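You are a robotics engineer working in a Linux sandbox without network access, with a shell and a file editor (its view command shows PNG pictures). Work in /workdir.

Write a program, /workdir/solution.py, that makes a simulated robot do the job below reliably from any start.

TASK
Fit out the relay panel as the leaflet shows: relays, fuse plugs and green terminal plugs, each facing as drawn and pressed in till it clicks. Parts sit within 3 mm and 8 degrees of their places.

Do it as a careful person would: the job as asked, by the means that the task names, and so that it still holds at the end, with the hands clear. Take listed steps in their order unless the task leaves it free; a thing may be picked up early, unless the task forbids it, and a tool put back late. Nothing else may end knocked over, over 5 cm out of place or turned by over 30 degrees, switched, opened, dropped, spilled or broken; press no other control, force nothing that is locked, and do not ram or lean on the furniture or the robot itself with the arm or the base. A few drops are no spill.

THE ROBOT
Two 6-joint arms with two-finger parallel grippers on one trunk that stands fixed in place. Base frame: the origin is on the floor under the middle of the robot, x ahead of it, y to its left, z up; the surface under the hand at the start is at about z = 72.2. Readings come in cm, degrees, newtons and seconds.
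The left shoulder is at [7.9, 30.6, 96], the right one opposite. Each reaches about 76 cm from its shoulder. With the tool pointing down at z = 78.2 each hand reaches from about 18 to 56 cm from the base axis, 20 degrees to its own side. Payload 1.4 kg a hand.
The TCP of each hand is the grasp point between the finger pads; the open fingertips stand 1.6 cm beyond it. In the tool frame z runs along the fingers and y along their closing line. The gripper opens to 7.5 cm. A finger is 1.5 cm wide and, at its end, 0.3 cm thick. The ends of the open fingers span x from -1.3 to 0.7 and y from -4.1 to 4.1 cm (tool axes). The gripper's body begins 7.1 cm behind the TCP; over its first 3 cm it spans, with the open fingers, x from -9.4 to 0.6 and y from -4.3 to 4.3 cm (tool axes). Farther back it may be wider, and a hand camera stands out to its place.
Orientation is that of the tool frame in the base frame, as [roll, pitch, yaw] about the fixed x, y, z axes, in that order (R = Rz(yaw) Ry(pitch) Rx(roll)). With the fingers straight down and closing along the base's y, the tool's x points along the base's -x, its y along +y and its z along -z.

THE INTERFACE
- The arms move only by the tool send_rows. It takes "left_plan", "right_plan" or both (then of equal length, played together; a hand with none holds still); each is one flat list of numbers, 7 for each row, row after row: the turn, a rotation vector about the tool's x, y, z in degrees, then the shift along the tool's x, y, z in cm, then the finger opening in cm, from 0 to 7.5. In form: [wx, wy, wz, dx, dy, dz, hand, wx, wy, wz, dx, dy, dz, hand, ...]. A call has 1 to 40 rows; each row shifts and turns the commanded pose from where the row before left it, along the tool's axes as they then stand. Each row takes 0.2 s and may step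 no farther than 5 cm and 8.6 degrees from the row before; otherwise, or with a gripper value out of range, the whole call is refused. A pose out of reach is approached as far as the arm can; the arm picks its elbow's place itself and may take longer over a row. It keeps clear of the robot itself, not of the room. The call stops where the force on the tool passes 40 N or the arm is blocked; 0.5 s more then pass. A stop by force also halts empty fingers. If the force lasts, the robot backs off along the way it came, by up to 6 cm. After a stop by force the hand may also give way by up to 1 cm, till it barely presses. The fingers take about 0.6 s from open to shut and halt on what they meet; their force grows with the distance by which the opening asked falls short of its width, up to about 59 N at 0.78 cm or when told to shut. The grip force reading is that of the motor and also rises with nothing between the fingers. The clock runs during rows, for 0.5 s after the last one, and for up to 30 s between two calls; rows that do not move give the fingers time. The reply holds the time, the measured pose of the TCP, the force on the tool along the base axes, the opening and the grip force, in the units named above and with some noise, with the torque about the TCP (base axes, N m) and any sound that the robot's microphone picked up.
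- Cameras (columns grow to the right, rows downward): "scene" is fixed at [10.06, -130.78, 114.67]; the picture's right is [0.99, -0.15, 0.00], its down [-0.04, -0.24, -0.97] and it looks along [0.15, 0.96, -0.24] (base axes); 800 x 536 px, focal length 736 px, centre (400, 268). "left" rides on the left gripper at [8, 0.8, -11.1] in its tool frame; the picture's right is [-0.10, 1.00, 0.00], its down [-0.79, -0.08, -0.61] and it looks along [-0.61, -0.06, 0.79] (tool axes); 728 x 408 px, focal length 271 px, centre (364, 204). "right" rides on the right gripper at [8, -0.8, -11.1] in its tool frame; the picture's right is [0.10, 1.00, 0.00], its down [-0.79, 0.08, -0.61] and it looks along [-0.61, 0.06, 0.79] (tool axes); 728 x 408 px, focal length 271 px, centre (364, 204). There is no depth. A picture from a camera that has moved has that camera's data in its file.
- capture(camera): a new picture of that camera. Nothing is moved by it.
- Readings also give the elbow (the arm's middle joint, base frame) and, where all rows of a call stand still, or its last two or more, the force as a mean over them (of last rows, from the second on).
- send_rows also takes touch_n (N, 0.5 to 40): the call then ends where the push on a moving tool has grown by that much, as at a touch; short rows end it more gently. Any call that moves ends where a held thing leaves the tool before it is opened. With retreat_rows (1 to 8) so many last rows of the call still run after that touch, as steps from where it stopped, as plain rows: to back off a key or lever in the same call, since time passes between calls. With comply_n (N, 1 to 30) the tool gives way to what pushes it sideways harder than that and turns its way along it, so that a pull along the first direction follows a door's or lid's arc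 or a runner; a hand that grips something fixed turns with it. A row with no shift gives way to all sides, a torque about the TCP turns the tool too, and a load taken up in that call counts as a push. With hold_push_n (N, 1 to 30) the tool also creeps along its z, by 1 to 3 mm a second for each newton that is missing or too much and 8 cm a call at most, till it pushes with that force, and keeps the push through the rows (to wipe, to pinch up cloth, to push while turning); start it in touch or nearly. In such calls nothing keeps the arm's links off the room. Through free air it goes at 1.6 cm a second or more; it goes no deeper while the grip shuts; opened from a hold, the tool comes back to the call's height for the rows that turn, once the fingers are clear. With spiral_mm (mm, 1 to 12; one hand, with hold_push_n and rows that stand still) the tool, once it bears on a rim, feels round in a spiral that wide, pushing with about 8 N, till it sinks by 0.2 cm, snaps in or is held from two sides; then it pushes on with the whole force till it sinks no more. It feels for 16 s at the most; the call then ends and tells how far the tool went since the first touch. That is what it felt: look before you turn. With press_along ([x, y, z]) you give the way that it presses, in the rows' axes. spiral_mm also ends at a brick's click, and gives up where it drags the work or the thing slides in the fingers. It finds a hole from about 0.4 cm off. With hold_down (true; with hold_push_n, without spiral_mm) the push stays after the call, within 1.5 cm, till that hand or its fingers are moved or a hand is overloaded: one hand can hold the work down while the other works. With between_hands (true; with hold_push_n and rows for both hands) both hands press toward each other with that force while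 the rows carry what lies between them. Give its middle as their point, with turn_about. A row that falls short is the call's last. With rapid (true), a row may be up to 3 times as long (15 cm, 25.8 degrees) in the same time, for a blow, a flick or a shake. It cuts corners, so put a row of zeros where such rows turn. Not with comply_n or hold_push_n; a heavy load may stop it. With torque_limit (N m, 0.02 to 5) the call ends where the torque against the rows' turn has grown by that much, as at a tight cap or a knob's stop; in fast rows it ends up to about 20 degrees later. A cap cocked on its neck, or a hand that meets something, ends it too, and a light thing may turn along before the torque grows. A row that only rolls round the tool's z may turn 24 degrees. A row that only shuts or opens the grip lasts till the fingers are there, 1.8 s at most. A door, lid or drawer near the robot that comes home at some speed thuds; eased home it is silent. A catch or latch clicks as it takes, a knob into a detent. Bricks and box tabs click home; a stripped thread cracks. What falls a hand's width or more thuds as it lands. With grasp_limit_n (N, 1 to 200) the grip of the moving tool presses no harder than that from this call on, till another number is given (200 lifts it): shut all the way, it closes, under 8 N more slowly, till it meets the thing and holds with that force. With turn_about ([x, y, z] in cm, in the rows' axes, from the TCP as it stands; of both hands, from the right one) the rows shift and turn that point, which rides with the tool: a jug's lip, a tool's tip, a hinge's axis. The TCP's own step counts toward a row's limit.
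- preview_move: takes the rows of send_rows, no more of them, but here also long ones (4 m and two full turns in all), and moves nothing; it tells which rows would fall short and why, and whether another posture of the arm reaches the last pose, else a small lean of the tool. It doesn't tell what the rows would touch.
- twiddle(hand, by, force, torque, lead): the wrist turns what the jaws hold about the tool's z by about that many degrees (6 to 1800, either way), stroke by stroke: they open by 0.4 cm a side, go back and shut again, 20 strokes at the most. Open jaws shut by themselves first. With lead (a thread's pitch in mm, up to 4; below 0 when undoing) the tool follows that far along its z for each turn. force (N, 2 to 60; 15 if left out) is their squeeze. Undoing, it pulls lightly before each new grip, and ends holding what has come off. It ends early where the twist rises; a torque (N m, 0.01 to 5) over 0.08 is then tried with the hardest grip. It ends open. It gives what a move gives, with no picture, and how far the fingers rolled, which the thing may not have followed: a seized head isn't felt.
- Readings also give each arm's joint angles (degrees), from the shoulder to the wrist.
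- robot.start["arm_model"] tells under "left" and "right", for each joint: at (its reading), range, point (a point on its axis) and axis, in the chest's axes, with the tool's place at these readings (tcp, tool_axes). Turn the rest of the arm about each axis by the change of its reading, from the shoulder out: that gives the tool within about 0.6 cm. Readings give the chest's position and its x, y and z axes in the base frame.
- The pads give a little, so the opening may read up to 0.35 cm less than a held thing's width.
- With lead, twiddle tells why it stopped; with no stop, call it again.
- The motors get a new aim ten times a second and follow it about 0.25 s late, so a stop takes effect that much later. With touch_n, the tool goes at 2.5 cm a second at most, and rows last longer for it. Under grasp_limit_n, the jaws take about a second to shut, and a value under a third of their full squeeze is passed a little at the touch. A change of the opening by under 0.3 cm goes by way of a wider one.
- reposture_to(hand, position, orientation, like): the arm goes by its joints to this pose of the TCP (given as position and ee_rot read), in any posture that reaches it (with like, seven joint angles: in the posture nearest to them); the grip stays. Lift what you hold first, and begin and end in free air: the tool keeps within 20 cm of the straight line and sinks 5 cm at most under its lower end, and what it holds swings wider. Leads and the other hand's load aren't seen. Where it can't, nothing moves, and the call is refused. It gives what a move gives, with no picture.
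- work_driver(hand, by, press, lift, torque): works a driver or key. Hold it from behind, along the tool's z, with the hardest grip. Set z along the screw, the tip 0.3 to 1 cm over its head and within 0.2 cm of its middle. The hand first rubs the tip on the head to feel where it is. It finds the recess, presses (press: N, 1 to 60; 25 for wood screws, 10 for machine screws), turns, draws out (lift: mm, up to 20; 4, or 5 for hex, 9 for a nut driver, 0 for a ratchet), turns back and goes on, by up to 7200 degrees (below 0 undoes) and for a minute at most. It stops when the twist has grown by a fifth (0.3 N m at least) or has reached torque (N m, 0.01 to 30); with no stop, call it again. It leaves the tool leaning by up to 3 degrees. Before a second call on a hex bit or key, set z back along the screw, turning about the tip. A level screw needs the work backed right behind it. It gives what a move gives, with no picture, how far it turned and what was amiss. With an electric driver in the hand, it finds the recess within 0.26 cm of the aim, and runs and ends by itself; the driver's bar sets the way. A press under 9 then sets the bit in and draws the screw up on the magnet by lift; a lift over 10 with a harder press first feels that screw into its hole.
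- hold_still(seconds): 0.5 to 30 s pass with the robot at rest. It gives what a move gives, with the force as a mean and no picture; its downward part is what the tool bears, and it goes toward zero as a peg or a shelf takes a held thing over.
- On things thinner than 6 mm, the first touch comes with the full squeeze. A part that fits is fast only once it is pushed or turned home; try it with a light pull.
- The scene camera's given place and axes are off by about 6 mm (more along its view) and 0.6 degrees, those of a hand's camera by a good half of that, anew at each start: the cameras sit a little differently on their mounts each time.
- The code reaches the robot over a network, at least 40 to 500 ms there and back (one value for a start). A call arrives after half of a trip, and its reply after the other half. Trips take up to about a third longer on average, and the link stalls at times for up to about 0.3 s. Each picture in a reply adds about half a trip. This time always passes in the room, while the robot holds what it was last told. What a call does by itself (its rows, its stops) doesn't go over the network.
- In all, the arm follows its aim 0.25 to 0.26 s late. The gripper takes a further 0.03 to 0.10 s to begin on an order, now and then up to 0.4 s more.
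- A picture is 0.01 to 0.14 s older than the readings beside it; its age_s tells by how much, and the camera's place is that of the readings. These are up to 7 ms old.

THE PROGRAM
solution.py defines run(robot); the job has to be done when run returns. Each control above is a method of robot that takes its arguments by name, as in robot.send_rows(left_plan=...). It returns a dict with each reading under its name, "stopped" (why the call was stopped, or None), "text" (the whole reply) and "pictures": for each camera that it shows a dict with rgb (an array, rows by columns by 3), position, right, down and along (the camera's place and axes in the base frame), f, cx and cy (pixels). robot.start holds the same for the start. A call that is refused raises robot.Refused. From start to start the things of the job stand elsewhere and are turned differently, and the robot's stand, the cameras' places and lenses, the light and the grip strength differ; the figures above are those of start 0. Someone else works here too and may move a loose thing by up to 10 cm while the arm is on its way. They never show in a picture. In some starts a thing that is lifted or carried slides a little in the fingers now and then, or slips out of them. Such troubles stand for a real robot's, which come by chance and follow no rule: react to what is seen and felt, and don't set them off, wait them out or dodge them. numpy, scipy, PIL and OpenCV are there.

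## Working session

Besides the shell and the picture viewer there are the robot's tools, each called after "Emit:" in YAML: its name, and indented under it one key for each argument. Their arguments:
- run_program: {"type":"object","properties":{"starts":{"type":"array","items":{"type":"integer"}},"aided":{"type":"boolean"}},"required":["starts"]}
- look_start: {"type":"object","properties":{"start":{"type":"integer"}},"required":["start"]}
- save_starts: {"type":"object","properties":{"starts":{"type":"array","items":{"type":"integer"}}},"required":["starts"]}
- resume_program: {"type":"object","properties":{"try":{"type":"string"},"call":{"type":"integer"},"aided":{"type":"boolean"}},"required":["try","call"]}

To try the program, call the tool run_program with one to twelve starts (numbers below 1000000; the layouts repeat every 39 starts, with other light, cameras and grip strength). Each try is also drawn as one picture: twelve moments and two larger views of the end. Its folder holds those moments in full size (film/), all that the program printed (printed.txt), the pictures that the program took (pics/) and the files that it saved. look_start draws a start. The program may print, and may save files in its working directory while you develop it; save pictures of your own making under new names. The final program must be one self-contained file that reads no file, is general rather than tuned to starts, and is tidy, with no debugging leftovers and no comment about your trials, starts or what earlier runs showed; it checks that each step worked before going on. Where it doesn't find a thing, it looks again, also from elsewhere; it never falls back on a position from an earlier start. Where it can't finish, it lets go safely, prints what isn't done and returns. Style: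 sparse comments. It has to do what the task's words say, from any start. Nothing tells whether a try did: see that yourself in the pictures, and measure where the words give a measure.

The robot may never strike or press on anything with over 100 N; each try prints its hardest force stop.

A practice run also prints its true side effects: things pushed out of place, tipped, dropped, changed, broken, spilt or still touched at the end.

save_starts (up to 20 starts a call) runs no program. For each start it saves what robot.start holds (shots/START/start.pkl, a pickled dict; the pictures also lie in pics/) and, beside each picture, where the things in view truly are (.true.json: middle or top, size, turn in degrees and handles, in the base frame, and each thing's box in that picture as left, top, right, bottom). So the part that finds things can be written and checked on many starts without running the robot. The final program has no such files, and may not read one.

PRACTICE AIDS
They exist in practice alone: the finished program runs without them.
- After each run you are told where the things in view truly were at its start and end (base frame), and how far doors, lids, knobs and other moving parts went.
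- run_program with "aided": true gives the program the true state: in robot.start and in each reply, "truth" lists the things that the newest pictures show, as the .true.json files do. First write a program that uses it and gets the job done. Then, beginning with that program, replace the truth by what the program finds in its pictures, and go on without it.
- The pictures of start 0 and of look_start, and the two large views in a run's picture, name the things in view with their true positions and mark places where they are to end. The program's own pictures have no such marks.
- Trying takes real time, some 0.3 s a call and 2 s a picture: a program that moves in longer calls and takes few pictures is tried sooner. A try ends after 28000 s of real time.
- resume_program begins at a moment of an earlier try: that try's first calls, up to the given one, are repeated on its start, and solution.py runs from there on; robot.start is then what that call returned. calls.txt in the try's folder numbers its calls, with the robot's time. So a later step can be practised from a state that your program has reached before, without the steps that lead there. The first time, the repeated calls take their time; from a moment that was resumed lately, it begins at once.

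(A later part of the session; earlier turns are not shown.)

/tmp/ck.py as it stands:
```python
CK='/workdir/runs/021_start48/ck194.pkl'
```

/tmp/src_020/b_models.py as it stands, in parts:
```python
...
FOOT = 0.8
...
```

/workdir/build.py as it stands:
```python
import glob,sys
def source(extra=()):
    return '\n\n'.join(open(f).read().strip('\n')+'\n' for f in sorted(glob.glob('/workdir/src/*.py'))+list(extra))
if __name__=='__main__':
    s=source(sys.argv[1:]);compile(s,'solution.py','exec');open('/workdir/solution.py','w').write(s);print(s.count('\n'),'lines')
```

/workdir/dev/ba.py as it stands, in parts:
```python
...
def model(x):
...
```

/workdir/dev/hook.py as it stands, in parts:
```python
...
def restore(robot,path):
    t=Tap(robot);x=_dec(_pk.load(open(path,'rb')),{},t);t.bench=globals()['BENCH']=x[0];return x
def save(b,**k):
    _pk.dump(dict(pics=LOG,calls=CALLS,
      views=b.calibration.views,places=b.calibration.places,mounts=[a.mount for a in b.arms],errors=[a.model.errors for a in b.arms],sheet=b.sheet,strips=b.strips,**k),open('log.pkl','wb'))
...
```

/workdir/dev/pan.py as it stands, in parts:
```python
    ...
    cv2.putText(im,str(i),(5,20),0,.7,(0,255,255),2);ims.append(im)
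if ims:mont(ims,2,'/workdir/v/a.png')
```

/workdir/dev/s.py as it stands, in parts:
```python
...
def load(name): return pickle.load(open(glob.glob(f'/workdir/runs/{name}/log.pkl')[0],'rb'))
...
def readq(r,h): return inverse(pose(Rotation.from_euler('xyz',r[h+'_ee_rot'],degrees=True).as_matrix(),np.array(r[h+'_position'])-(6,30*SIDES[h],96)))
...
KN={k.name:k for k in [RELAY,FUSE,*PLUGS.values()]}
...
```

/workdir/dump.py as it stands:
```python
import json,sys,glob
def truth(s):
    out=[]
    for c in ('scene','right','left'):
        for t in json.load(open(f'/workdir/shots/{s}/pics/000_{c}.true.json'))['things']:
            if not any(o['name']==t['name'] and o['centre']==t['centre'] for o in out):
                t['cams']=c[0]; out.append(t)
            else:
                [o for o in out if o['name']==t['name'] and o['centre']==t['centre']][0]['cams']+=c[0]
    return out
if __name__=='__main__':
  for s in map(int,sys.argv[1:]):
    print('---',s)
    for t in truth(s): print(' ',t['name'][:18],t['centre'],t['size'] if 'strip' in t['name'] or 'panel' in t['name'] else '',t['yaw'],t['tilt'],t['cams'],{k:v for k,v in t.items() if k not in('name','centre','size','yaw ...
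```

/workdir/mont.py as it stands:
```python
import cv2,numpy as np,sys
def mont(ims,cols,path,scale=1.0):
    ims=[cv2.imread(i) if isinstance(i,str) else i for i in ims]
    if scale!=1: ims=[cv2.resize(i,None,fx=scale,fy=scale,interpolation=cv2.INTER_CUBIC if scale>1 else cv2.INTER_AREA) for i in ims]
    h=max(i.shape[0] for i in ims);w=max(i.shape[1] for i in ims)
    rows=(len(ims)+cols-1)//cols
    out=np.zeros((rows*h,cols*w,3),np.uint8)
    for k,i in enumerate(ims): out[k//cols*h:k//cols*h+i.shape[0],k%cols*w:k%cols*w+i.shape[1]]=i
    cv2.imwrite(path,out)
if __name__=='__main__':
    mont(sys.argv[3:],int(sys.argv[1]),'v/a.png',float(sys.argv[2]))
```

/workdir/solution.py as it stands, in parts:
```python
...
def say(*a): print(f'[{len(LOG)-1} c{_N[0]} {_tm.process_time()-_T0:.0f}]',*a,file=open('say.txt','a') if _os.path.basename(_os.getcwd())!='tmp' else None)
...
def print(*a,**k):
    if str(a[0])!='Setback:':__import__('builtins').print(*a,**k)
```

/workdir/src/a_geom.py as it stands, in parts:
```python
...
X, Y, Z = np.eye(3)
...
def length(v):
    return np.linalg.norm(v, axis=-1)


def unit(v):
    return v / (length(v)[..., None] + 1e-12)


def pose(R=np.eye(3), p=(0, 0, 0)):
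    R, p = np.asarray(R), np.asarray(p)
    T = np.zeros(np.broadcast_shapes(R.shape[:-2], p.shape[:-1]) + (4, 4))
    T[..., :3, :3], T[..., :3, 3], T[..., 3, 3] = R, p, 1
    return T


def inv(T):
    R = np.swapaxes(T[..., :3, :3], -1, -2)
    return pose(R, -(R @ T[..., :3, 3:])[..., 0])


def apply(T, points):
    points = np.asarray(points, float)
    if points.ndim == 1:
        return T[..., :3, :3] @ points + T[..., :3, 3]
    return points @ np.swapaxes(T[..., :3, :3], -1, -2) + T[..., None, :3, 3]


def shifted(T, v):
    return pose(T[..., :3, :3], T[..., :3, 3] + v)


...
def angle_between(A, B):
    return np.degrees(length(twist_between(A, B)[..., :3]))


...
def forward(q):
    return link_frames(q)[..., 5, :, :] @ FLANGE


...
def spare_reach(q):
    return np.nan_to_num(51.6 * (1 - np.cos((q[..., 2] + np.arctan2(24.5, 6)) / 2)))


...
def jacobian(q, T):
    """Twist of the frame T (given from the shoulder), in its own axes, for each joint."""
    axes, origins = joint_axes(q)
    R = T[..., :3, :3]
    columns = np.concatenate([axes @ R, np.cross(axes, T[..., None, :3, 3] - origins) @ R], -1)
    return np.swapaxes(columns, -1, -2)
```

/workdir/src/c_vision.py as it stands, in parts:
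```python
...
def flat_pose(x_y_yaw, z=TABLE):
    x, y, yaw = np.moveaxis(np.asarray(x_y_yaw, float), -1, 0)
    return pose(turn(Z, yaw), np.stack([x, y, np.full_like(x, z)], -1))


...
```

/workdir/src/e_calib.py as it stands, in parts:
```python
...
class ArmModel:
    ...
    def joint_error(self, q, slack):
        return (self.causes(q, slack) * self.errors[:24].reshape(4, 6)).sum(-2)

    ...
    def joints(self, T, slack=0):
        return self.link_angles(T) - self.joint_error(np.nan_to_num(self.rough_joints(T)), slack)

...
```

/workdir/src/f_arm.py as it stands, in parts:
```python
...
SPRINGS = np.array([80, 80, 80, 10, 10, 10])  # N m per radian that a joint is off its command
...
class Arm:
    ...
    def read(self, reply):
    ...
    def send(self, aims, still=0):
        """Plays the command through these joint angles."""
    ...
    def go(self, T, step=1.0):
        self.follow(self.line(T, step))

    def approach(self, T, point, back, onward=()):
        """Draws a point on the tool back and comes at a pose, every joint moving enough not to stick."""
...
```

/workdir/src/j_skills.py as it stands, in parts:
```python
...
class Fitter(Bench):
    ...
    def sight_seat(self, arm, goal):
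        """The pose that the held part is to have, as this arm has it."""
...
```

Emit:
run_program:
  starts: [95,144,67,63,79,54,91,80]
  aided: true

```text
start 95: the program ran to its end; ended at 880 s after 491 calls; force stops 0; side effects: none; picture: runs/024_start95/film.png
truly, at the start (base frame, cm): relay panel middle [42.1, -1.8, 74.2], turned -88.0 degrees; orange relay middle [27.7, 8.6, 74.4], turned -174.0 degrees; blue relay middle [41.0, 41.0, 75.1], turned -99.0 degrees; blue relay middle [19.7, 24.2, 74.4], turned -72.0 degrees; orange relay middle [20.6, 10.7, 74.4], turned 115.0 degrees; purple relay middle [23.5, 5.2, 74.4], turned 0.0 degrees; red fuse plug middle [43.6, -18.2, 72.8], turned 8.0 degrees; yellow fuse plug middle [24.2, -4.9, 72.8], turned 123.0 degrees; three way terminal plug middle [26.7, -21.6, 73.0], turned 34.0 degrees; five way terminal plug middle [32.5, -42.2, 73.0], turned -158.0 degrees; four way terminal plug middle [42.8, -41.3, 73.0], turned -57.0 degrees; plug strip middle [32.5, -29.5, 72.9], turned -90.0 degrees; fuse strip middle [43.5, -26.5, 72.9], turned -90.0 degrees; relay strip middle [39.5, 30.8, 72.9], turned -99.0 degrees; leaflet middle [65.3, -15.1, 85.5], turned -82.0 degrees
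truly, at the end (base frame, cm): relay panel middle [42.2, -1.8, 74.2], turned -88.0 degrees; orange relay middle [46.3, -6.2, 77.7], turned -88.0 degrees; blue relay middle [46.1, -1.7, 77.7], turned -88.0 degrees; blue relay middle [46.0, 2.9, 77.7], turned -88.0 degrees; orange relay middle [45.8, 7.4, 77.7], turned -88.0 degrees; purple relay middle [46.5, -10.6, 77.7], turned -88.0 degrees; red fuse plug middle [37.5, 7.2, 76.8], turned 93.0 degrees; yellow fuse plug middle [37.7, 3.4, 76.8], turned 93.0 degrees; three way terminal plug middle [37.7, -1.4, 76.3], turned -88.0 degrees; five way terminal plug middle [37.8, -5.7, 76.3], turned -88.0 degrees; four way terminal plug middle [38.0, -10.3, 76.3], turned -87.0 degrees; plug strip middle [32.5, -29.5, 72.9], turned -90.0 degrees; relay strip middle [39.5, 30.7, 72.9], turned -99.0 degrees; fuse strip middle [43.5, -26.5, 72.9], turned -90.0 degrees
All parts have clicked in.

start 144: the program ran to its end; ended at 843 s after 528 calls; force stops 0; side effects: none; picture: runs/024_start144/film.png
truly, at the start (base frame, cm): relay panel middle [40.0, -3.1, 74.2], turned -88.0 degrees; blue relay middle [34.9, 39.1, 75.1], turned -94.0 degrees; blue relay middle [53.8, 20.0, 74.4], turned -26.0 degrees; orange relay middle [27.0, 10.6, 74.4], turned 5.0 degrees; purple relay middle [43.6, 21.7, 74.4], turned 35.0 degrees; red fuse plug middle [52.0, -34.6, 72.8], turned -159.0 degrees; yellow fuse plug middle [24.5, -36.1, 72.8], turned 54.0 degrees; three way terminal plug middle [50.9, -42.8, 73.0], turned 115.0 degrees; five way terminal plug middle [38.8, -29.0, 73.1], turned 65.0 degrees; four way terminal plug middle [25.4, -29.6, 73.0], turned 22.0 degrees; plug strip middle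 [32.5, -29.5, 72.9], turned -90.0 degrees; fuse strip middle [43.5, -26.5, 72.9], turned -90.0 degrees; relay strip middle [34.2, 28.7, 72.9], turned -94.0 degrees; leaflet middle [64.7, -5.3, 85.5], turned -85.0 degrees
truly, at the end (base frame, cm): relay panel middle [40.0, -3.1, 74.2], turned -88.0 degrees; orange relay middle [43.7, 6.1, 77.7], turned -88.0 degrees; blue relay middle [44.0, -3.0, 77.7], turned -89.0 degrees; blue relay middle [43.9, 1.6, 77.7], turned -88.0 degrees; orange relay middle [44.1, -7.4, 77.7], turned -88.0 degrees; purple relay middle [44.2, -12.0, 77.7], turned -89.0 degrees; yellow fuse plug middle [35.6, 2.2, 76.8], turned 93.0 degrees; three way terminal plug middle [35.5, -2.6, 76.3], turned -88.0 degrees; five way terminal plug middle [35.6, -6.9, 76.3], turned -88.0 degrees; four way terminal plug middle [35.8, -11.5, 76.3], turned -88.0 degrees; relay strip middle [34.2, 28.7, 72.9], turned -94.0 degrees; plug strip middle [32.5, -29.5, 72.9], turned -90.0 degrees; fuse strip middle [43.6, -26.5, 72.9], turned -90.0 degrees
All parts have clicked in.

start 67: the program ran to its end; ended at 706 s after 448 calls; force stops 0; side effects: none; picture: runs/024_start67/film.png
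truly, at the start (base frame, cm): relay panel middle [40.0, 8.6, 74.2], turned -91.0 degrees; orange relay middle [21.5, 15.6, 74.4], turned 136.0 degrees; blue relay middle [38.5, 47.8, 75.1], turned -91.0 degrees; blue relay middle [31.7, 40.3, 74.4], turned 7.0 degrees; orange relay middle [28.8, 27.0, 74.4], turned 97.0 degrees; purple relay middle [21.5, 28.5, 74.4], turned -176.0 degrees; red fuse plug middle [41.6, -25.7, 72.8], turned -118.0 degrees; yellow fuse plug middle [42.2, -9.6, 72.8], turned -57.0 degrees; three way terminal plug middle [20.2, -14.0, 73.0], turned -78.0 degrees; five way terminal plug middle [26.8, -32.8, 73.0], turned -67.0 degrees; four way terminal plug middle [26.8, -8.1, 73.0], turned 47.0 degrees; plug strip middle [32.5, -19.5, 72.9], turned -90.0 degrees; relay strip middle [38.2, 37.4, 72.9], turned -91.0 degrees; fuse strip middle [43.5, -16.5, 72.9], turned -90.0 degrees; leaflet middle [64.8, 6.7, 85.5], turned -83.0 degrees
truly, at the end (base frame, cm): relay panel middle [40.0, 8.6, 74.2], turned -91.0 degrees; orange relay middle [44.0, 4.0, 77.7], turned -90.0 degrees; blue relay middle [44.0, 13.1, 77.7], turned -91.0 degrees; blue relay middle [44.0, 8.5, 77.7], turned -91.0 degrees; orange relay middle [44.1, 17.6, 77.7], turned -90.0 degrees; purple relay middle [43.9, -0.5, 77.7], turned -90.0 degrees; red fuse plug middle [35.9, 17.8, 76.8], turned 90.0 degrees; yellow fuse plug middle [35.9, 14.0, 76.8], turned 90.0 degrees; three way terminal plug middle [35.6, 9.2, 76.3], turned -91.0 degrees; five way terminal plug middle [35.5, 4.9, 76.3], turned -90.0 degrees; four way terminal plug middle [35.5, 0.3, 76.3], turned -91.0 degrees; relay strip middle [38.2, 37.3, 72.9], turned -91.0 degrees; plug strip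 middle [32.5, -19.5, 72.9], turned -90.0 degrees; fuse strip middle [43.5, -16.5, 72.9], turned -90.0 degrees
All parts have clicked in.

start 63: the program ran to its end; ended at 909 s after 479 calls; force stops 0; side effects: none; picture: runs/024_start63/film.png
truly, at the start (base frame, cm): relay panel middle [32.9, -4.3, 74.2], turned -96.0 degrees; orange relay middle [31.2, 26.8, 74.4], turned 165.0 degrees; blue relay middle [40.2, 36.1, 75.1], turned -92.0 degrees; blue relay middle [23.0, 16.7, 74.4], turned -156.0 degrees; orange relay middle [56.7, 19.7, 74.4], turned -122.0 degrees; purple relay middle [33.2, 19.3, 74.4], turned 105.0 degrees; red fuse plug middle [46.6, -11.8, 72.8], turned 80.0 degrees; yellow fuse plug middle [49.2, -30.1, 72.8], turned -84.0 degrees; three way terminal plug middle [37.5, -42.7, 73.0], turned -34.0 degrees; five way terminal plug middle [20.6, -22.6, 73.0], turned -136.0 degrees; four way terminal plug middle [28.0, -23.8, 73.0], turned 122.0 degrees; plug strip middle [33.4, -28.3, 72.9], turned -83.0 degrees; relay strip middle [39.8, 25.7, 72.9], turned -92.0 degrees; fuse strip middle [43.5, -26.5, 72.9], turned -90.0 degrees; leaflet middle [64.6, -11.9, 85.5], turned -95.0 degrees; banana plug middle [66.2, 23.1, 72.6], turned -165.0 degrees
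truly, at the end (base frame, cm): relay panel middle [32.9, -4.3, 74.2], turned -96.0 degrees; orange relay middle [37.8, 4.3, 77.7], turned -96.0 degrees; blue relay middle [37.3, -0.3, 77.7], turned -96.0 degrees; blue relay middle [36.9, -4.8, 77.7], turned -96.0 degrees; orange relay middle [36.4, -9.3, 77.7], turned -96.0 degrees; purple relay middle [36.0, -13.6, 77.7], turned -96.0 degrees; red fuse plug middle [29.6, 5.3, 76.8], turned 84.0 degrees; yellow fuse plug middle [29.2, 1.5, 76.8], turned 84.0 degrees; three way terminal plug middle [28.5, -3.3, 76.3], turned -96.0 degrees; five way terminal plug middle [28.1, -7.5, 76.3], turned -96.0 degrees; four way terminal plug middle [27.6, -12.1, 76.3], turned -97.0 degrees; plug strip middle [33.4, -28.3, 72.9], turned -83.0 degrees; relay strip middle [39.8, 25.6, 72.9], turned -92.0 degrees; fuse strip middle [43.5, -26.5, 72.9], turned -90.0 degrees
All parts have clicked in.

start 79: the program ran to its end; ended at 2462 s after 1491 calls; force stops 0; side effects: rp fuse1 on the floor; picture: runs/024_start79/film.png
truly, at the start (base frame, cm): relay panel middle [61.3, 3.4, 74.2], turned -94.0 degrees; orange relay middle [47.7, 6.7, 74.4], turned 130.0 degrees; blue relay middle [51.4, 45.7, 75.1], turned -89.0 degrees; blue relay middle [64.7, 28.0, 74.4], turned -94.0 degrees; orange relay middle [42.0, 6.3, 74.4], turned -143.0 degrees; purple relay middle [42.9, 18.4, 74.4], turned 149.0 degrees; red fuse plug middle [65.0, -35.7, 72.8], turned 124.0 degrees; yellow fuse plug middle [41.9, -2.7, 72.8], turned 22.0 degrees; three way terminal plug middle [41.7, -18.8, 73.0], turned 107.0 degrees; five way terminal plug middle [68.9, -28.8, 73.0], turned -95.0 degrees; four way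 terminal plug middle [47.2, -22.6, 73.0], turned 22.0 degrees; relay strip middle [51.6, 35.3, 72.9], turned -89.0 degrees; plug strip middle [52.5, -24.5, 72.9], turned -90.0 degrees
truly, at the end (base frame, cm): relay panel middle [40.6, -7.5, 74.2], turned -107.0 degrees; orange relay middle [43.1, -12.9, 77.7], turned -106.0 degrees; blue relay middle [60.8, 8.9, 74.4], turned -94.0 degrees; blue relay middle [60.6, 4.3, 74.4], turned -95.0 degrees; orange relay middle [38.9, -14.3, 76.2], turned -73.0 degrees; purple relay middle [60.3, -7.1, 74.4], turned -93.0 degrees; red fuse plug middle [39.3, 2.6, 76.8], turned 74.0 degrees; yellow fuse plug middle [45.7, -4.1, 0.6], turned 40.0 degrees; three way terminal plug middle [36.5, -5.6, 76.3], turned -106.0 degrees; five way terminal plug middle [35.2, -9.7, 76.3], turned -107.0 degrees; four way terminal plug middle [33.9, -14.1, 76.3], turned -107.0 degrees; relay strip middle [51.6, 35.3, 72.9], turned -89.0 degrees; plug strip middle [52.5, -24.5, 72.9], turned -90.0 degrees
Not fitted: F2 (yellow fuse plug)

start 54: the program ran to its end; ended at 1039 s after 635 calls; force stops 1, the hardest at 40 N; side effects: none; picture: runs/024_start54/film.png
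truly, at the start (base frame, cm): relay panel middle [54.6, -7.4, 74.2], turned -88.0 degrees; orange relay middle [41.0, -5.6, 74.4], turned 52.0 degrees; blue relay middle [56.5, 31.0, 75.1], turned -99.0 degrees; blue relay middle [39.2, -16.7, 74.4], turned 158.0 degrees; orange relay middle [65.7, 8.5, 74.4], turned -9.0 degrees; purple relay middle [43.8, 25.9, 74.4], turned -78.0 degrees; red fuse plug middle [65.2, -26.8, 72.8], turned 118.0 degrees; yellow fuse plug middle [51.2, -47.9, 72.8], turned -40.0 degrees; three way terminal plug middle [40.2, -23.2, 73.0], turned -82.0 degrees; five way terminal plug middle [38.4, -40.4, 73.0], turned 124.0 degrees; four way terminal plug middle [55.9, -40.6, 73.0], turned -140.0 degrees; plug strip middle [47.5, -34.5, 72.9], turned -90.0 degrees; fuse strip middle [58.5, -31.5, 72.9], turned -90.0 degrees; relay strip middle [54.8, 20.8, 72.9], turned -99.0 degrees
truly, at the end (base frame, cm): relay panel middle [54.6, -7.4, 74.2], turned -88.0 degrees; orange relay middle [58.8, -11.7, 77.7], turned -87.0 degrees; blue relay middle [58.6, -7.3, 77.7], turned -88.0 degrees; blue relay middle [58.4, -2.8, 77.7], turned -88.0 degrees; orange relay middle [58.3, 1.8, 77.8], turned -88.0 degrees; purple relay middle [58.9, -16.3, 77.7], turned -87.0 degrees; red fuse plug middle [50.0, 1.6, 76.8], turned 92.0 degrees; yellow fuse plug middle [50.2, -2.2, 76.8], turned 92.0 degrees; three way terminal plug middle [50.1, -7.0, 76.3], turned -88.0 degrees; five way terminal plug middle [50.3, -11.3, 76.3], turned -89.0 degrees; four way terminal plug middle [50.5, -15.9, 76.3], turned -89.0 degrees; plug strip middle [47.5, -34.5, 72.9], turned -90.0 degrees; fuse strip middle [58.5, -31.5, 72.9], turned -90.0 degrees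; relay strip middle [54.8, 20.7, 72.9], turned -99.0 degrees
All parts have clicked in.

start 91: the program ran to its end; ended at 1174 s after 700 calls; force stops 3, the hardest at 43 N; side effects: none; picture: runs/024_start91/film.png
truly, at the start (base frame, cm): relay panel middle [38.9, -9.3, 74.2], turned -89.0 degrees; orange relay middle [21.0, 0.0, 74.4], turned 62.0 degrees; blue relay middle [23.0, 32.1, 75.1], turned -67.0 degrees; blue relay middle [23.1, -12.3, 74.4], turned -131.0 degrees; orange relay middle [47.3, 21.5, 74.4], turned -21.0 degrees; purple relay middle [43.0, 11.8, 74.4], turned 60.0 degrees; red fuse plug middle [48.6, -34.6, 73.3], turned -177.0 degrees; yellow fuse plug middle [22.2, -18.7, 72.8], turned 2.0 degrees; three way terminal plug middle [45.4, -43.8, 73.0], turned 143.0 degrees; five way terminal plug middle [22.5, -29.9, 73.0], turned 178.0 degrees; four way terminal plug middle [27.4, -25.7, 73.0], turned 115.0 degrees; plug strip middle [32.5, -34.5, 72.9], turned -90.0 degrees; fuse strip middle [45.0, -34.2, 72.9], turned -87.0 degrees; relay strip middle [27.1, 22.6, 72.9], turned -67.0 degrees; leaflet middle [61.7, -7.4, 85.5], turned -88.0 degrees; banana plug middle [64.9, 22.4, 72.6], turned -175.0 degrees
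truly, at the end (base frame, cm): relay panel middle [38.9, -9.3, 74.2], turned -89.0 degrees; orange relay middle [42.7, -0.2, 77.7], turned -89.0 degrees; blue relay middle [42.8, -4.7, 77.7], turned -89.0 degrees; blue relay middle [42.9, -9.2, 77.7], turned -89.0 degrees; orange relay middle [43.1, -13.6, 77.7], turned -88.0 degrees; purple relay middle [43.1, -18.2, 77.7], turned -88.0 degrees; red fuse plug middle [34.5, -0.2, 76.8], turned -87.0 degrees; yellow fuse plug middle [34.6, -4.0, 76.8], turned 90.0 degrees; three way terminal plug middle [34.4, -8.8, 76.3], turned -88.0 degrees; five way terminal plug middle [34.5, -13.1, 76.3], turned -89.0 degrees; four way terminal plug middle [34.6, -17.7, 76.3], turned -89.0 degrees; plug strip middle [32.5, -34.5, 72.9], turned -90.0 degrees; relay strip middle [27.1, 22.6, 72.9], turned -67.0 degrees; fuse strip middle [44.9, -34.2, 72.9], turned -88.0 degrees
All parts have clicked in.

start 80: the program ran to its end; ended at 837 s after 502 calls; force stops 0; side effects: none; picture: runs/024_start80/film.png
truly, at the start (base frame, cm): relay panel middle [40.5, 7.4, 74.2], turned -92.0 degrees; orange relay middle [45.0, 30.3, 73.6], turned -106.0 degrees; blue relay middle [41.0, 48.4, 75.1], turned -99.0 degrees; blue relay middle [25.4, 1.7, 74.4], turned 142.0 degrees; orange relay middle [49.1, 28.5, 74.4], turned 111.0 degrees; purple relay middle [27.4, 12.1, 74.4], turned 173.0 degrees; red fuse plug middle [20.8, -14.0, 72.8], turned -148.0 degrees; yellow fuse plug middle [52.0, -29.6, 72.8], turned 40.0 degrees; three way terminal plug middle [51.5, -9.9, 73.0], turned 159.0 degrees; five way terminal plug middle [26.1, 8.5, 73.0], turned -162.0 degrees; four way terminal plug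 middle [40.1, -7.7, 73.0], turned -102.0 degrees; relay strip middle [39.4, 38.1, 72.9], turned -99.0 degrees; plug strip middle [32.5, -19.5, 72.9], turned -90.0 degrees; leaflet middle [66.5, 3.7, 85.5], turned -81.0 degrees; fuse strip middle [43.5, -16.5, 72.9], turned -90.0 degrees; banana plug middle [66.2, 33.1, 72.6], turned -165.0 degrees
truly, at the end (base frame, cm): relay panel middle [40.5, 7.4, 74.2], turned -92.0 degrees; orange relay middle [44.4, 2.8, 77.7], turned -91.0 degrees; blue relay middle [44.5, 7.3, 77.7], turned -92.0 degrees; blue relay middle [44.6, 11.8, 77.7], turned -91.0 degrees; orange relay middle [44.7, 16.3, 77.7], turned -91.0 degrees; purple relay middle [44.2, -1.7, 77.7], turned -92.0 degrees; red fuse plug middle [36.5, 16.7, 76.8], turned 90.0 degrees; yellow fuse plug middle [36.5, 12.9, 76.8], turned 89.0 degrees; three way terminal plug middle [36.0, 8.2, 76.3], turned -91.0 degrees; five way terminal plug middle [35.9, 3.9, 76.3], turned -92.0 degrees; four way terminal plug middle [35.8, -0.7, 76.3], turned -91.0 degrees; relay strip middle [39.4, 38.1, 72.9], turned -99.0 degrees; plug strip middle [32.5, -19.5, 72.9], turned -90.0 degrees; fuse strip middle [43.5, -16.5, 72.9], turned -90.0 degrees
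All parts have clicked in.
```

```bash
cd /workdir && cp solution.py dev/sol_024.py && cat > dev/sum.py <<'E'
import sys,re,glob
for d in sorted(sum((glob.glob(f'/workdir/runs/{a}*/say.txt') for a in sys.argv[1:]),[])):
    out=[]
    for l in open(d):
        m=re.match(r'\[(\d+) c(\d+) (\d+)\] (.*)',l)
        if not m:continue
        t=m[4]
        if t.startswith('TROUBLE'):
            t=re.sub(r'stopped in row \d+ \(\w+ hand\): |; the comm.*? one','',t[8:]);w=re.split(r' (?=pick:|carry_on|survey|park)',t,1)
            out.append(f'c{m[2]}:<{w[0][:26]}>')
        elif t.startswith('SEATED'):out.append(t.split()[1])
        elif t.startswith('PANEL'):out.append(f'c{m[2]}:MOVED')
        elif t.startswith('depth'):out.append('d%.1f'%float(t.split()[1]))
        elif t.startswith('put down'):out.append('pd')
    print(d.split('/')[-2][4:],f'cpu{m[3]}',' '.join(out)[:int(__import__('os').environ.get('W',900))])
E
python3 dev/sum.py 024
```

```text
start144 cpu105 K4 pd K1 K2 pd K5 K3 pd F2 F1 pd X2 pd X3 pd X1
start54 cpu129 K2 c114:<the arm was blocked> c123:<the arm was blocked> c142:<the arm was blocked> pd d-0.5 K3 d-0.3 K4 pd K5 d-0.8 K1 c342:<the part has slid> pd F2 c402:<the force on the tool pass> pd F1 pd X2 X1 pd X3
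start63 cpu108 K1 K2 pd K3 pd K5 K4 F1 F2 pd X3 pd X2 X1
start67 cpu75 K1 K2 K3 K4 pd K5 F1 F2 X2 c353:<out of reach> X3 pd X1
start79 cpu448 pd c97:<the arm was blocked> K1 c147:<the arm was blocked> c162:<out of reach> c164:<the part is not over its s> pd c180:<it does not look like the > pd c225:<the arm was blocked> c241:<the arm was blocked> c259:<the arm was blocked> pd c288:<the arm was blocked> c300:<the arm was blocked> d-3.4 K5 c358:<the arm was blocked> c372:<the arm was blocked> c386:<the arm was blocked> pd c419:<the arm was blocked> c431:<the arm was blocked> c443:<the arm was blocked> pd c477:<the arm was blocked> c495:<the arm was blocked> c509:<the arm was blocked> pd d-1.9 K2 d-1.8 c593:<the arm was blocked (hand > d-1.3 c623:<the arm was blocked (hand > d-2.1 c661:<the arm was blocked (hand > pd d-1.9 d-1.6 d-1.5 d-2.0 d-1.5 d-1.8 d-0.9 d-1.1 c792:<it does not click in> d-1.8 d-1.9 d-2.1 d-2.0 d-2.1 d-2.3 d-1.7 d-1.8 c887:<it does not click in> d-1.4 d-1.9 d-1.9 c928:<the arm was blocked (hand > pd d-2.4 K3 
start80 cpu100 c58:<it does not lie as it seem> K2 K5 d-0.3 K1 K3 pd K4 pd F2 F1 pd X1 X3 X2
start91 cpu143 pd K1 pd K2 K3 d-0.3 K5 K4 pd F2 F1 pd X3 pd d-0.3 d-0.8 d-0.7 c520:<the force on the tool pass> d-0.7 c560:<the force on the tool pass> d-0.7 c601:<the force on the tool pass> pd X2 X1
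start95 cpu108 pd K1 K4 pd K2 K5 K3 F2 pd F1 pd X1 X2 X3/workdir/dev/sum.py:9: DeprecationWarning: 'maxsplit' is passed as positional argument
  t=re.sub(r'stopped in row \d+ \(\w+ hand\): |; the comm.*? one','',t[8:]);w=re.split(r' (?=pick:|carry_on|survey|park)',t,1)
```

```bash
cd /workdir && sed -i 's/,t,1)/,t,maxsplit=1)/' dev/sum.py && cat > dev/lg.sh <<'E'
#!/bin/bash
# lg.sh RUN from to [pattern]
awk -v a=$2 -v b=$3 '{c=substr($2,2)+0; if(c>=a&&c<=b)print}' /workdir/runs/$1/say.txt | grep -E "${4:-.}" | sed 's/^\[\([0-9]*\) c\([0-9]*\) [0-9]*\]/\1 c\2/; s/  */ /g; s/\[ /[/g; s/; the commanded pose is now the measured one//' | cut -c1-${W:-120}
E
chmod +x dev/lg.sh; dev/lg.sh 024_start79 88 165 "touch|press|STOP|SEAT|ck plug"; dev/lg.sh 024_start79 300 330 "sight|touch|press|STOP|SEAT|depth"; export OPENBLAS_NUM_THREADS=1; cat > dev/tr.py <<'E'
import sys,pickle
L=pickle.load(open(f'/workdir/runs/{sys.argv[1]}/log.pkl','rb'));a,b=int(sys.argv[2]),int(sys.argv[3]);last={}
for c in L['calls']:
    if a<=c['n']<=b:
        o=[]
        for t in c['r'].get('truth') or []:
            if any(k in t['name'] for k in sys.argv[4:]):
                key=t['name'],tuple(t['centre']),t['yaw'],t['tilt']
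                if last.get(key,-99)<c['n']-60:o.append(f"{t['name'][:8]} {t['centre']} y{t['yaw']:.0f} t{t['tilt']}")
                last[key]=c['n']
        if o:print(c['n'],*o,end='; ')
E
python3 dev/tr.py 024_start79 0 330 panel
```

```text
32 c88 ck plug in K1
34 c91 touch [0.16 0.04 -0.13] 
35 c93 touch [0.13 0.06 -0.13] 
36 c95 touch [-0.13 0.05 -0.1 ] 
36 c96 STOP {'stopped': 'stopped in row 6 (left hand): the arm was blocked', 'clock': 179.6, "left joints allow a turn a
36 c97 TROUBLE stopped in row 6 (left hand): the arm was blocked carry_on plug_in:2097 press_home press send
37 c101 ck plug in K1
39 c104 touch [0.3 -0.31 -0.09] 
40 c106 touch [-0.2 -0.14 -0.08] 
41 c108 touch [-0.18 0.38 -0.06] 
42 c110 touch [0.1 0.14 -0.2 ] 
42 c111 press 14 [-3.9 1.1 16.9] snap [64.63 14.52 74.78]
43 c116 SEATED K1 orange snug 0.41 4.4
47 c130 ck plug in K4
49 c133 touch [0.45 0.12 -0.22] 
50 c135 touch [0.45 0.12 -0.28] 
51 c137 touch [-0.6 0.42 -0.19] 
52 c139 touch [-0.87 -0.31 -0.86] 
53 c141 touch [0.44 -0.15 -0.32] 
54 c143 touch [0.36 0.35 -0.48] 
55 c145 touch [0.4 -0.09 -0.23] 
55 c146 STOP {'stopped': 'stopped in row 6 (left hand): the arm was blocked', 'clock': 259.6, "left joints allow a turn 
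55 c147 TROUBLE stopped in row 6 (left hand): the arm was blocked carry_on plug_in:2097 press_home press send
56 c151 ck plug in K4
58 c154 touch [-1.21 -0.14 -0.8 ] 
59 c156 touch [-1.11 -0.06 -0.78] 
60 c158 touch [-1.02 -0.02 -0.89] 
61 c160 touch [-0.82 -0.08 -0.92] 
62 c162 touch [-0.45 -0.2 -0.93] 
62 c162 TROUBLE out of reach carry_on plug_in:2097 press_home touch_down approach
103 c300 TROUBLE stopped in row 5 (right hand): the arm was blocked carry_on plug_in:2097 press_home press send
104 c303 sight [0.01 0.09 0.21 -0.24 -0.07 5.96] False
105 c305 sight [-1.53 -0.97 -0.03 0.29 -0.48 0.85] False
106 c307 sight [-0.85 -0.24 0.21 0.02 -0.39 -0.3 ] False
106 c307 touch [-0.41 -0.01 -1.1 ] 
107 c309 sight [-1.2 -0.49 -0.07 -0.02 -0.27 -0.7 ] False
107 c309 touch [-0.29 0.02 -1.5 ] 
108 c311 sight [-1.06 -0.5 -0.06 0.09 -0. -0.42] False
108 c311 touch [-0.02 -0.1 -1.22] 
108 c312 press 14 [-3.7 -1.7 11.6] [62.75 -4.43 71.69]
108 c313 press 20.0 [-8.5 -3. 19.2] [62.69 -4.48 71.54]
108 c314 depth -3.368588483368085
109 c316 sight [-5.27 -2.02 0.07 0.84 -1.67 -1.83] False
109 c317 press 14 [2.3 1.4 10.4] [59.98 -5.23 72.13]
109 c318 press 22.0 [1.2 0.9 17. ] [59.81 -5.3 71.91]
110 c323 SEATED K5 purple snug 0.48 4.3
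1 relay pa [61.3, 3.4, 74.2] y-94 t0; 98 relay pa [61.1, 3.5, 74.2] y-93 t0; 99 relay pa [60.8, 3.7, 74.2] y-91 t0; 148 relay pa [60.7, 3.6, 74.2] y-92 t0; 149 relay pa [59.5, 3.6, 74.2] y-96 t0; 151 relay pa [59.4, 3.5, 74.2] y-96 t0; 157 relay pa [59.5, 3.5, 74.2] y-96 t0; 163 relay pa [58.8, 3.4, 74.2] y-99 t0; 165 relay pa [58.3, 3.5, 74.2] y-100 t0; 166 relay pa [42.0, -1.8, 74.2] y-102 t0; 169 relay pa [42.0, -1.8, 74.2] y-101 t0; 
```

```bash
cd /workdir && export OPENBLAS_NUM_THREADS=1 && cat > /tmp/t.py <<'E'
exec(open('/workdir/dev/s.py').read())
print(sorted((t['centre'][0],n) for n in range(39) for t in truth(n) if 'panel' in t['name'])[-10:])
ok=[];bad=[]
for d in glob.glob('/workdir/runs/02[14]*'):
    L=load(d.split('/')[-1])
    for c0,c in zip(L['calls'],L['calls'][1:]):
        if c['call']=='send_rows':
            h=c['hands'][0];q=readq(c0['r'],h);q1=readq(c['r'],h);a=c['aim'][h];st=c['r']['stopped']
            if not np.isfinite(q1).all():continue
            lead=length((forward(a)-forward(q1))[:3,3])
            row=np.r_[lead,(forward(a)-forward(q1))[2,3],angle_between(forward(a),forward(q1)),np.degrees(a-q1)[1:5],np.degrees(q1[2]),spare_reach(a),c['r']['clock']-c0['r']['clock']]
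            if st and 'blocked' in st:bad.append((d[-13:-6][:3]+d[-2:],c['n'],st[15:17],row))
            elif lead>8 and not st:ok.append(row)
ok=np.array(ok);print(len(ok),'max',ok.max(0).round(1),'\nmin',ok.min(0).round(1))
for b in bad[::3]:print(*b[:3],b[3].round(1))
E
python3 /tmp/t.py | sed 's/  */ /g'
```

```text
[(49.5, 9), (49.5, 12), (49.5, 22), (49.9, 33), (51.7, 20), (54.5, 30), (54.6, 15), (54.9, 38), (56.3, 35), (61.3, 1)]Traceback (most recent call last):
  File "/tmp/t.py", line 8, in <module>
    h=c['hands'][0];q=readq(c0['r'],h);q1=readq(c['r'],h);a=c['aim'][h];st=c['r']['stopped']
                      ~~~~~^^^^^^^^^^^
  File "<string>", line 13, in readq
KeyError: 'left_ee_rot'
```

```bash
cd /workdir && export OPENBLAS_NUM_THREADS=1 && sed -i "s/q=readq(c0\['r'\],h);//; 2d" /tmp/t.py && sed -i "s/c\['r'\]\['clock'\]-c0\['r'\]\['clock'\]/c['r']['clock']-c0['r'].get('clock',np.nan)/; s/ok.max(0)/np.nanmax(ok,0)/; s/ok.min(0)/np.nanmin(ok,0)/" /tmp/t.py && python3 /tmp/t.py | sed 's/  */ /g'
```

```text
151 max [14.9 -6.2 22. 10.2 5.7 10.1 12.5 23.1 20.2 2.1] 
min [ 8. -11.8 7.3 4.5 1.8 -9.5 -12.1 -45.4 2.3 1.6]
s/079 96 6 [ 13.5 -10.8 19.9 7.4 3.3 9.1 -1.4 -21.8 6.4 nan]
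s/079 240 5 [ 14.1 -10.8 19.8 7.8 3.7 8.2 3.8 -36.3 3.7 2.1]
s/079 299 5 [ 14.2 -10.8 20. 7.7 4. 8.1 4.2 -31.7 4.6 2.1]
s/079 385 5 [ 14.2 -10.6 20.9 7.4 4.4 8.9 -2.1 -33.4 4.3 2.2]
s/079 442 5 [ 14.1 -10.7 20.8 7.1 3.9 9.6 -3. -18.9 7.2 2.1]
s/079 508 5 [ 14. -10.6 20.3 7.9 3.5 8.8 -2.1 -31.7 4.5 2.1]
s/079 660 6 [ 12. -9.2 18.6 5.2 3.1 10.3 -1.2 -33.4 4.1 nan]
s/079 1094 5 [ 14.8 -13.1 15.8 11.6 5.3 -1. -1.9 -41.6 3.1 1.8]
s/054 141 6 [ 13.8 -11.8 19.2 7.7 3.3 7.9 -6.6 -34.6 3.9 nan]
s/048 253 5 [ 17.3 -12.4 27.2 10.6 5.5 10.6 5.4 -23.9 6.4 2.2]
s/040 126 6 [ 17. -13.8 24.7 8.7 4.1 11.7 -3.9 -37.9 3.5 2.4]
s/040 198 6 [ 16. -12.5 23.6 8.2 4.8 10.5 3.9 -32.5 4.6 2.4]
s/040 310 6 [ 16.1 -12.5 23.9 8. 4.9 10.8 4.4 -32. 4.7 2.4]
s/040 366 6 [ 16.1 -12.6 24.6 8.6 3.4 12.4 4.6 -30.8 4.6 2.4]
s/040 420 6 [ 16.1 -12.5 24.3 8.8 3.3 12.2 3.8 -31.4 4.5 2.3]
```

```bash
cd /workdir && export OPENBLAS_NUM_THREADS=1 && cat > /tmp/t.py <<'E'
exec(open('/workdir/dev/s.py').read())
import matplotlib;matplotlib.use('Agg');import matplotlib.pyplot as plt
D=[]
for d in glob.glob('/workdir/runs/02[14]*'):
    L=load(d.split('/')[-1]);t0=0
    for c in L['calls']:
        if c['call']=='send_rows':
            h=c['hands'][0];q1=readq(c['r'],h);a=c['aim'][h];st=c['r']['stopped']
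            lead=length((forward(a)-forward(q1))[:3,3]);b=bool(st and 'blocked' in st)
            if b and (c['n'] in(660,)):print(c['r']['text'][:260].replace('\n',' | '))
            if lead>8 or b:D.append(np.r_[b,lead,length(c['r'][h+'_force']),np.degrees(a-q1)[1:4],length(forward(q1)[:2,3]),c['r']['clock']-t0,length(np.degrees(a-q1)),'snap' in str(c['r'].get('heard'))])
        t0=c['r'].get('clock',t0)
D=np.array(D);N='b lead F d2 d3 d4 reach dt dq snap'.split();f,A=plt.subplots(1,4,figsize=(13,3.4))
for ax,(i,j) in zip(A,((1,2),(1,6),(3,5),(1,7))):ax.scatter(D[:,i],D[:,j],c=['r' if b else 'g' if s else 'b' for b,s in D[:,[0,9]]],s=9);ax.set_xlabel(N[i]);ax.set_ylabel(N[j])
plt.tight_layout();plt.savefig('/workdir/v/a.png',dpi=85)
E
python3 /tmp/t.py
```

```text
Traceback (most recent call last):
  File "/tmp/t.py", line 2, in <module>
    import matplotlib;matplotlib.use('Agg');import matplotlib.pyplot as plt
    ^^^^^^^^^^^^^^^^^
ModuleNotFoundError: No module named 'matplotlib'
```

View /workdir/v/a.png

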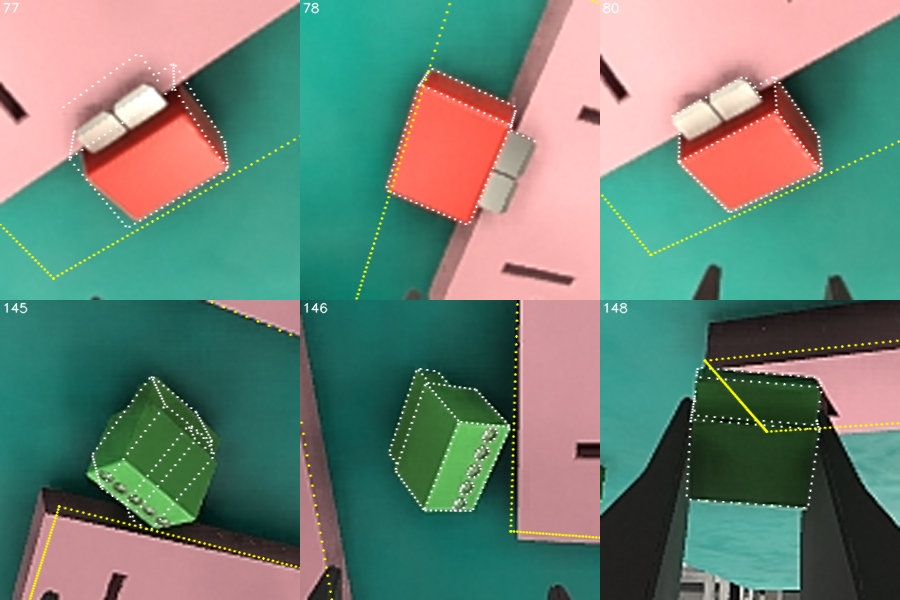

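```bash
cd /workdir && export OPENBLAS_NUM_THREADS=1 && cat > /tmp/t.py <<'E'
exec(open('/workdir/dev/s.py').read())
D=[]
for d in glob.glob('/workdir/runs/02[14]*'):
    L=load(d.split('/')[-1]);t0=0;prev=0
    for c in L['calls']:
        if c['call']=='send_rows':
            h=c['hands'][0];q1=readq(c['r'],h);a=c['aim'][h];st=c['r']['stopped']
            v=(forward(a)-forward(q1))[:3,3];lead=length(v);b=bool(st and 'blocked' in st)
            if b and (c['n'] in(660,)):print(st)
            if lead>8 or b:D.append(np.r_[b,lead,-v[2],length(c['r'][h+'_force']),np.degrees(a-q1)[1:4],length(forward(q1)[:2,3]),c['r']['clock']-t0,np.abs(np.degrees(a-q1)).max(),prev,angle_between(forward(a),forward(q1)),int(d[-2:]),c['n']])
            prev=lead
        t0=c['r'].get('clock',t0)
D=np.array(D);N='b lead dz F d2 d3 d4 reach dt dq prev ang'.split();np.save('/tmp/D.npy',D);B=D[:,0]>0
for k in range(1,12):print(N[k],'ok',np.percentile(D[~B,k],[50,90,97,100]).round(1),'bad',np.percentile(D[B,k],[0,5,15,50]).round(1))
print(D[B][np.argsort(D[B,1])[:5],1:].round(1));print(D[~B][np.argsort(-D[~B,1])[:7],1:].round(1))
E
python3 /tmp/t.py | sed 's/  */ /g'
```

```text
stopped in row 6 (left hand): the arm was blocked (hand on something outside); the commanded pose is now the measured one
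lead ok [11.7 13.7 13.8 14.9] bad [11.8 12. 13.8 14.4]
dz ok [ 8.9 11.7 11.8 11.8] bad [ 9.1 9.3 10.6 11.9]
F ok [19.3 23.2 27.3 39.1] bad [1. 1.5 2. 3.4]
d2 ok [ 7.1 8.5 10. 12.4] bad [4.9 5.4 7.3 7.9]
d3 ok [3.9 5. 5.6 7.1] bad [1.9 3. 3.3 3.8]
d4 ok [ 4.4 7.5 8.6 10.1] bad [-1.3 6.6 8. 10.2]
reach ok [57.3 64.3 64.4 64.5] bad [56.6 56.9 61.1 62.9]
dt ok [1.9 2.9 3. 3.3] bad [1.6 2.1 2.1 2.4]
dq ok [ 7.4 9.4 10.5 12.5] bad [ 7. 7.8 8.3 10.3]
prev ok [ 2.4 13.1 13.2 13.4] bad [1.6 1.8 2.6 2.8]
ang ok [15.8 18.7 21.1 22. ] bad [14.9 18. 19. 21. ]
[[ 11.8 9.1 2.1 4.9 3.3 10.1 64.6 3.2 10.1 2.2 18.4 79. 927. ]
 [ 12. 9.2 2.2 5.2 3.1 10.3 64.6 3.5 10.3 1.7 18.6 79. 660. ]
 [ 12. 9.2 3.2 5.3 2.9 10.3 64.6 3.4 10.3 1.7 18.7 79. 622. ]
 [ 12.1 9.4 2.5 5.8 1.9 11.2 64.6 3.4 11.2 1.6 19.1 79. 592. ]
 [ 13.3 11.3 4.2 7. 3.8 6.8 65.5 3.7 7. 2.6 17.9 79. 146. ]]
[[ 14.9 11.4 26. 9.6 5.5 6.1 56.5 1.7 9.6 10.7 22. 66. 162. ]
 [ 14.1 10.4 21.4 8.5 4.8 7.9 56.3 1.6 8.5 11.6 21.7 48. 217. ]
 [ 13.9 10.3 21.8 8.5 4.8 7.5 56.3 1.7 8.5 11.6 21.2 48. 201. ]
 [ 13.9 11.8 22.7 7.7 5.6 2.8 63.8 1.6 7.7 13.2 16.1 79. 808. ]
 [ 13.9 10.5 23.3 8.3 4.8 6.7 56.4 1.6 8.3 12.3 19.9 54. 170. ]
 [ 13.8 11.8 23.1 8.3 4.5 3.4 63.7 1.6 8.3 13.2 16.3 79. 697. ]
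 [ 13.8 11.8 22.3 7.9 5. 3.2 64.3 1.7 7.9 13.3 16.2 79. 725. ]]
```

```bash
cd /workdir && cat > dev/x1.py <<'E'
def run(robot):
    job,arm,seat,goal=restore(robot,CK)
    for slant,forces in ((0,[[3,6,9]]+[[f] for f in np.arange(10,20,.7)]),(.3,[[3,6,9,12]]+[[f] for f in np.arange(13,25,1)]),(0,[np.arange(1,22,.7)])):
        P=job.sight_seat(arm,goal);foot=arm.held.foot;T=P@pose(p=(0,.6,FOOT))@inv(arm.held.T)
        arm.approach(T,foot,1.5*Z,[arm.model.joints(shifted(T,-.45*Z))-arm.model.joints(T)])
        rest=arm.aim;links=arm.q+arm.model.joint_error(arm.q,arm.slack);T=forward(links)@pose(p=foot);here=forward(arm.q)
        give=T[:3,:3]@jacobian(links,T)[3:]/(100*SPRINGS);away=unit((here-forward(arm.q-Z@give))[:3,3]*(1,1,0));out=[]
        try:
            for fs in forces:
                aims=[rest+f*(slant*away-Z)@give for f in fs];arm.send(aims,1)
                out.append('%.0f:%.1f/%.0f/F%.0f'%(fs[-1],length((forward(arm.aim)-forward(arm.q))[:3,3]),angle_between(forward(arm.aim),forward(arm.q)),arm.force[2]))
        except Trouble as e:out+=[str(e)[:50],str(length((forward(np.array(aims))-here)[:,:3,3]).round(1)[-16:]),len(aims)]
        print(slant,*out[-8:],arm.heard)
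        arm.send([(arm.aim+arm.q)/2,arm.q],1);arm.go(shifted(arm.tool,1.7*Z))
    save(job)
E
echo "CK='/workdir/runs/024_start79/ck88.pkl'" > /tmp/ck.py; python3 build.py dev/hook.py /tmp/ck.py dev/x1.py
```

```text
2271 lines
```

Emit:
resume_program:
  try: "024_start79"
  call: 88

```text
start 79: the program ran to its end; ended at 216 s after 34 calls; force stops 0; side effects: rp relay0 is still touched; picture: runs/025_start79/film.png
truly, at the start (base frame, cm): relay panel middle [61.3, 3.4, 74.2], turned -94.0 degrees; orange relay middle [47.7, 6.7, 74.4], turned 130.0 degrees; blue relay middle [51.4, 45.7, 75.1], turned -89.0 degrees; blue relay middle [64.7, 28.0, 74.4], turned -94.0 degrees; orange relay middle [42.0, 6.3, 74.4], turned -143.0 degrees; purple relay middle [42.9, 18.4, 74.4], turned 149.0 degrees; red fuse plug middle [65.0, -35.7, 72.8], turned 124.0 degrees; yellow fuse plug middle [41.9, -2.7, 72.8], turned 22.0 degrees; three way terminal plug middle [41.7, -18.8, 73.0], turned 107.0 degrees; five way terminal plug middle [68.9, -28.8, 73.0], turned -95.0 degrees; four way terminal plug middle [47.2, -22.6, 73.0], turned 22.0 degrees; relay strip middle [51.6, 35.3, 72.9], turned -89.0 degrees; plug strip middle [52.5, -24.5, 72.9], turned -90.0 degrees
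truly, at the end (base frame, cm): relay panel middle [61.1, 3.5, 74.2], turned -93.0 degrees; orange relay middle [65.6, 12.3, 77.7], turned -93.0 degrees; blue relay middle [51.4, 45.7, 75.1], turned -89.0 degrees; blue relay middle [64.7, 28.0, 74.4], turned -94.0 degrees; orange relay middle [42.0, 6.3, 74.4], turned -144.0 degrees; purple relay middle [42.9, 18.4, 74.4], turned 149.0 degrees; red fuse plug middle [65.0, -35.7, 72.8], turned 124.0 degrees; yellow fuse plug middle [41.9, -2.7, 72.8], turned 22.0 degrees; three way terminal plug middle [41.7, -18.8, 73.0], turned 107.0 degrees; five way terminal plug middle [68.9, -28.8, 73.0], turned -95.0 degrees; four way terminal plug middle [47.2, -22.6, 73.0], turned 22.0 degrees; leaflet middle [84.2, -3.5, 85.5], turned -95.0 degrees; relay strip middle [51.6, 35.3, 72.9], turned -89.0 degrees; banana plug middle [86.2, 28.1, 72.6], turned -165.0 degrees; banana plug middle [84.9, 32.4, 72.6], turned -175.0 degrees; fuse strip middle [63.5, -21.5, 72.9], turned -90.0 degrees
0 9:9.8/14/F13 10:10.6/15/F14 11:11.2/16/F14 11:11.8/17/F15 12:12.3/18/F16 stopped in row 2 (left hand): the arm was blocked; [13.8] 1 
0.3 17:12.0/15/F20 18:12.6/16/F22 19:13.2/17/F22 20:13.7/18/F23 21:14.3/18/F23 22:14.9/19/F24 23:15.5/20/F26 24:16.1/21/F27 snap
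0 stopped in row 32 (left hand): the arm was blocked [12.  12.6 13.2 13.8 14.4 15.  15.6 16.2 16.8 17.4 18.  18.6 19.2 19.7 20.3 20.9] 31 snap
```

```bash
cd /workdir && export OPENBLAS_NUM_THREADS=1 && cat > dev/depth.py <<'E'
exec(open('/workdir/dev/s.py').read())
def cases(run):
    L=load(run);caps=[c for c in L['calls'] if c['call']=='capture'];G={}
    for i,(e,c) in enumerate(zip(L['pics'],caps)):
        if 'over' in e and e['panel'] is not None and e['held']:
            h=e['held'][0];k=KN[h[1]];tr=c['r']['truth'];pn=[t for t in tr if 'panel' in t['name']]
            if not pn:continue
            P=flat_pose([*pn[0]['centre'][:2],pn[0]['yaw']]);est=apply(P@e['goal']@e['over'],k.bounds.mean(0))
            t=min(tr,key=lambda t:length(t['centre']-est));d=t['centre']-est
            if length(d)>1.3:continue
            ray=unit(est-(P@inv(e['panel'])@e['camera'])[:3,3]);side=unit(np.cross(ray,Z))
            G.setdefault((h[4],k.name,tuple(e['goal'][:2,3]),e['h'],round(ray[2],0)),[]).append(np.r_[d@ray,d@side,d@np.cross(side,ray),np.degrees(np.arcsin(-ray[2])),i])
    return {k:np.array(v) for k,v in G.items()}
if __name__=='__main__':
  A=[]
  for d in sorted(glob.glob(f'/workdir/runs/{sys.argv[1]}*')):
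    G=cases(d.split('/')[-1]);print(d[-3:],*['%s%s%.0f'%(k[0][0],k[3][0].upper(),100*np.median(v[:,0])) for k,v in G.items()]);A+=[(k[1][-4:],np.median(v,0)) for k,v in G.items()]
  for n in ('elay','plug'):a=np.array([v for k,v in A if k==n]);print(n,a.mean(0)[:4],a.std(0)[:4])
E
python3 dev/depth.py 024
```

```text
144 oR-27 oL-7 bL-24 pL-16 bL-22 yL-3 rL-8 gL-12 gL-12 gL-10
t54 bL-27 bL-75 bR-44 oR-26 pR-20 oL-49 yR6 rL-13 gR-6 gL5 gR-2
t63 oL-19 bL-16 bL-16 pL-37 oL-21 rL-20 yL-14 gL-8 gL-13 gL-27
t67 oL-13 bL-25 bL-19 oL-19 pL-18 rL-14 yL-8 gL-9 gL2 gL2
t79 oL-17 oL-55 oL-17 rL-14 gL-11 gL-12
t80 bL-23 pL-22 oL-17 bL-21 oR-11 yL-9 rL-30 gL-16 gL-10 gR-5
t91 oL-21 bL-21 bR-17 pR-41 oL-28 oL-23 yR-3 rL-38 gR0 gR-1 gL-7 gL-13
t95 oL-16 oL-7 bL-21 pR-31 bL-20 yL-37 rL-32 gL-9 gL-4 gL4
elay [-0.242 -0.012  0.078 42.33 ] [ 0.129  0.039  0.037 17.186]
plug [-0.105  0.     0.004 51.801] [0.105 0.046 0.034 8.839]
```

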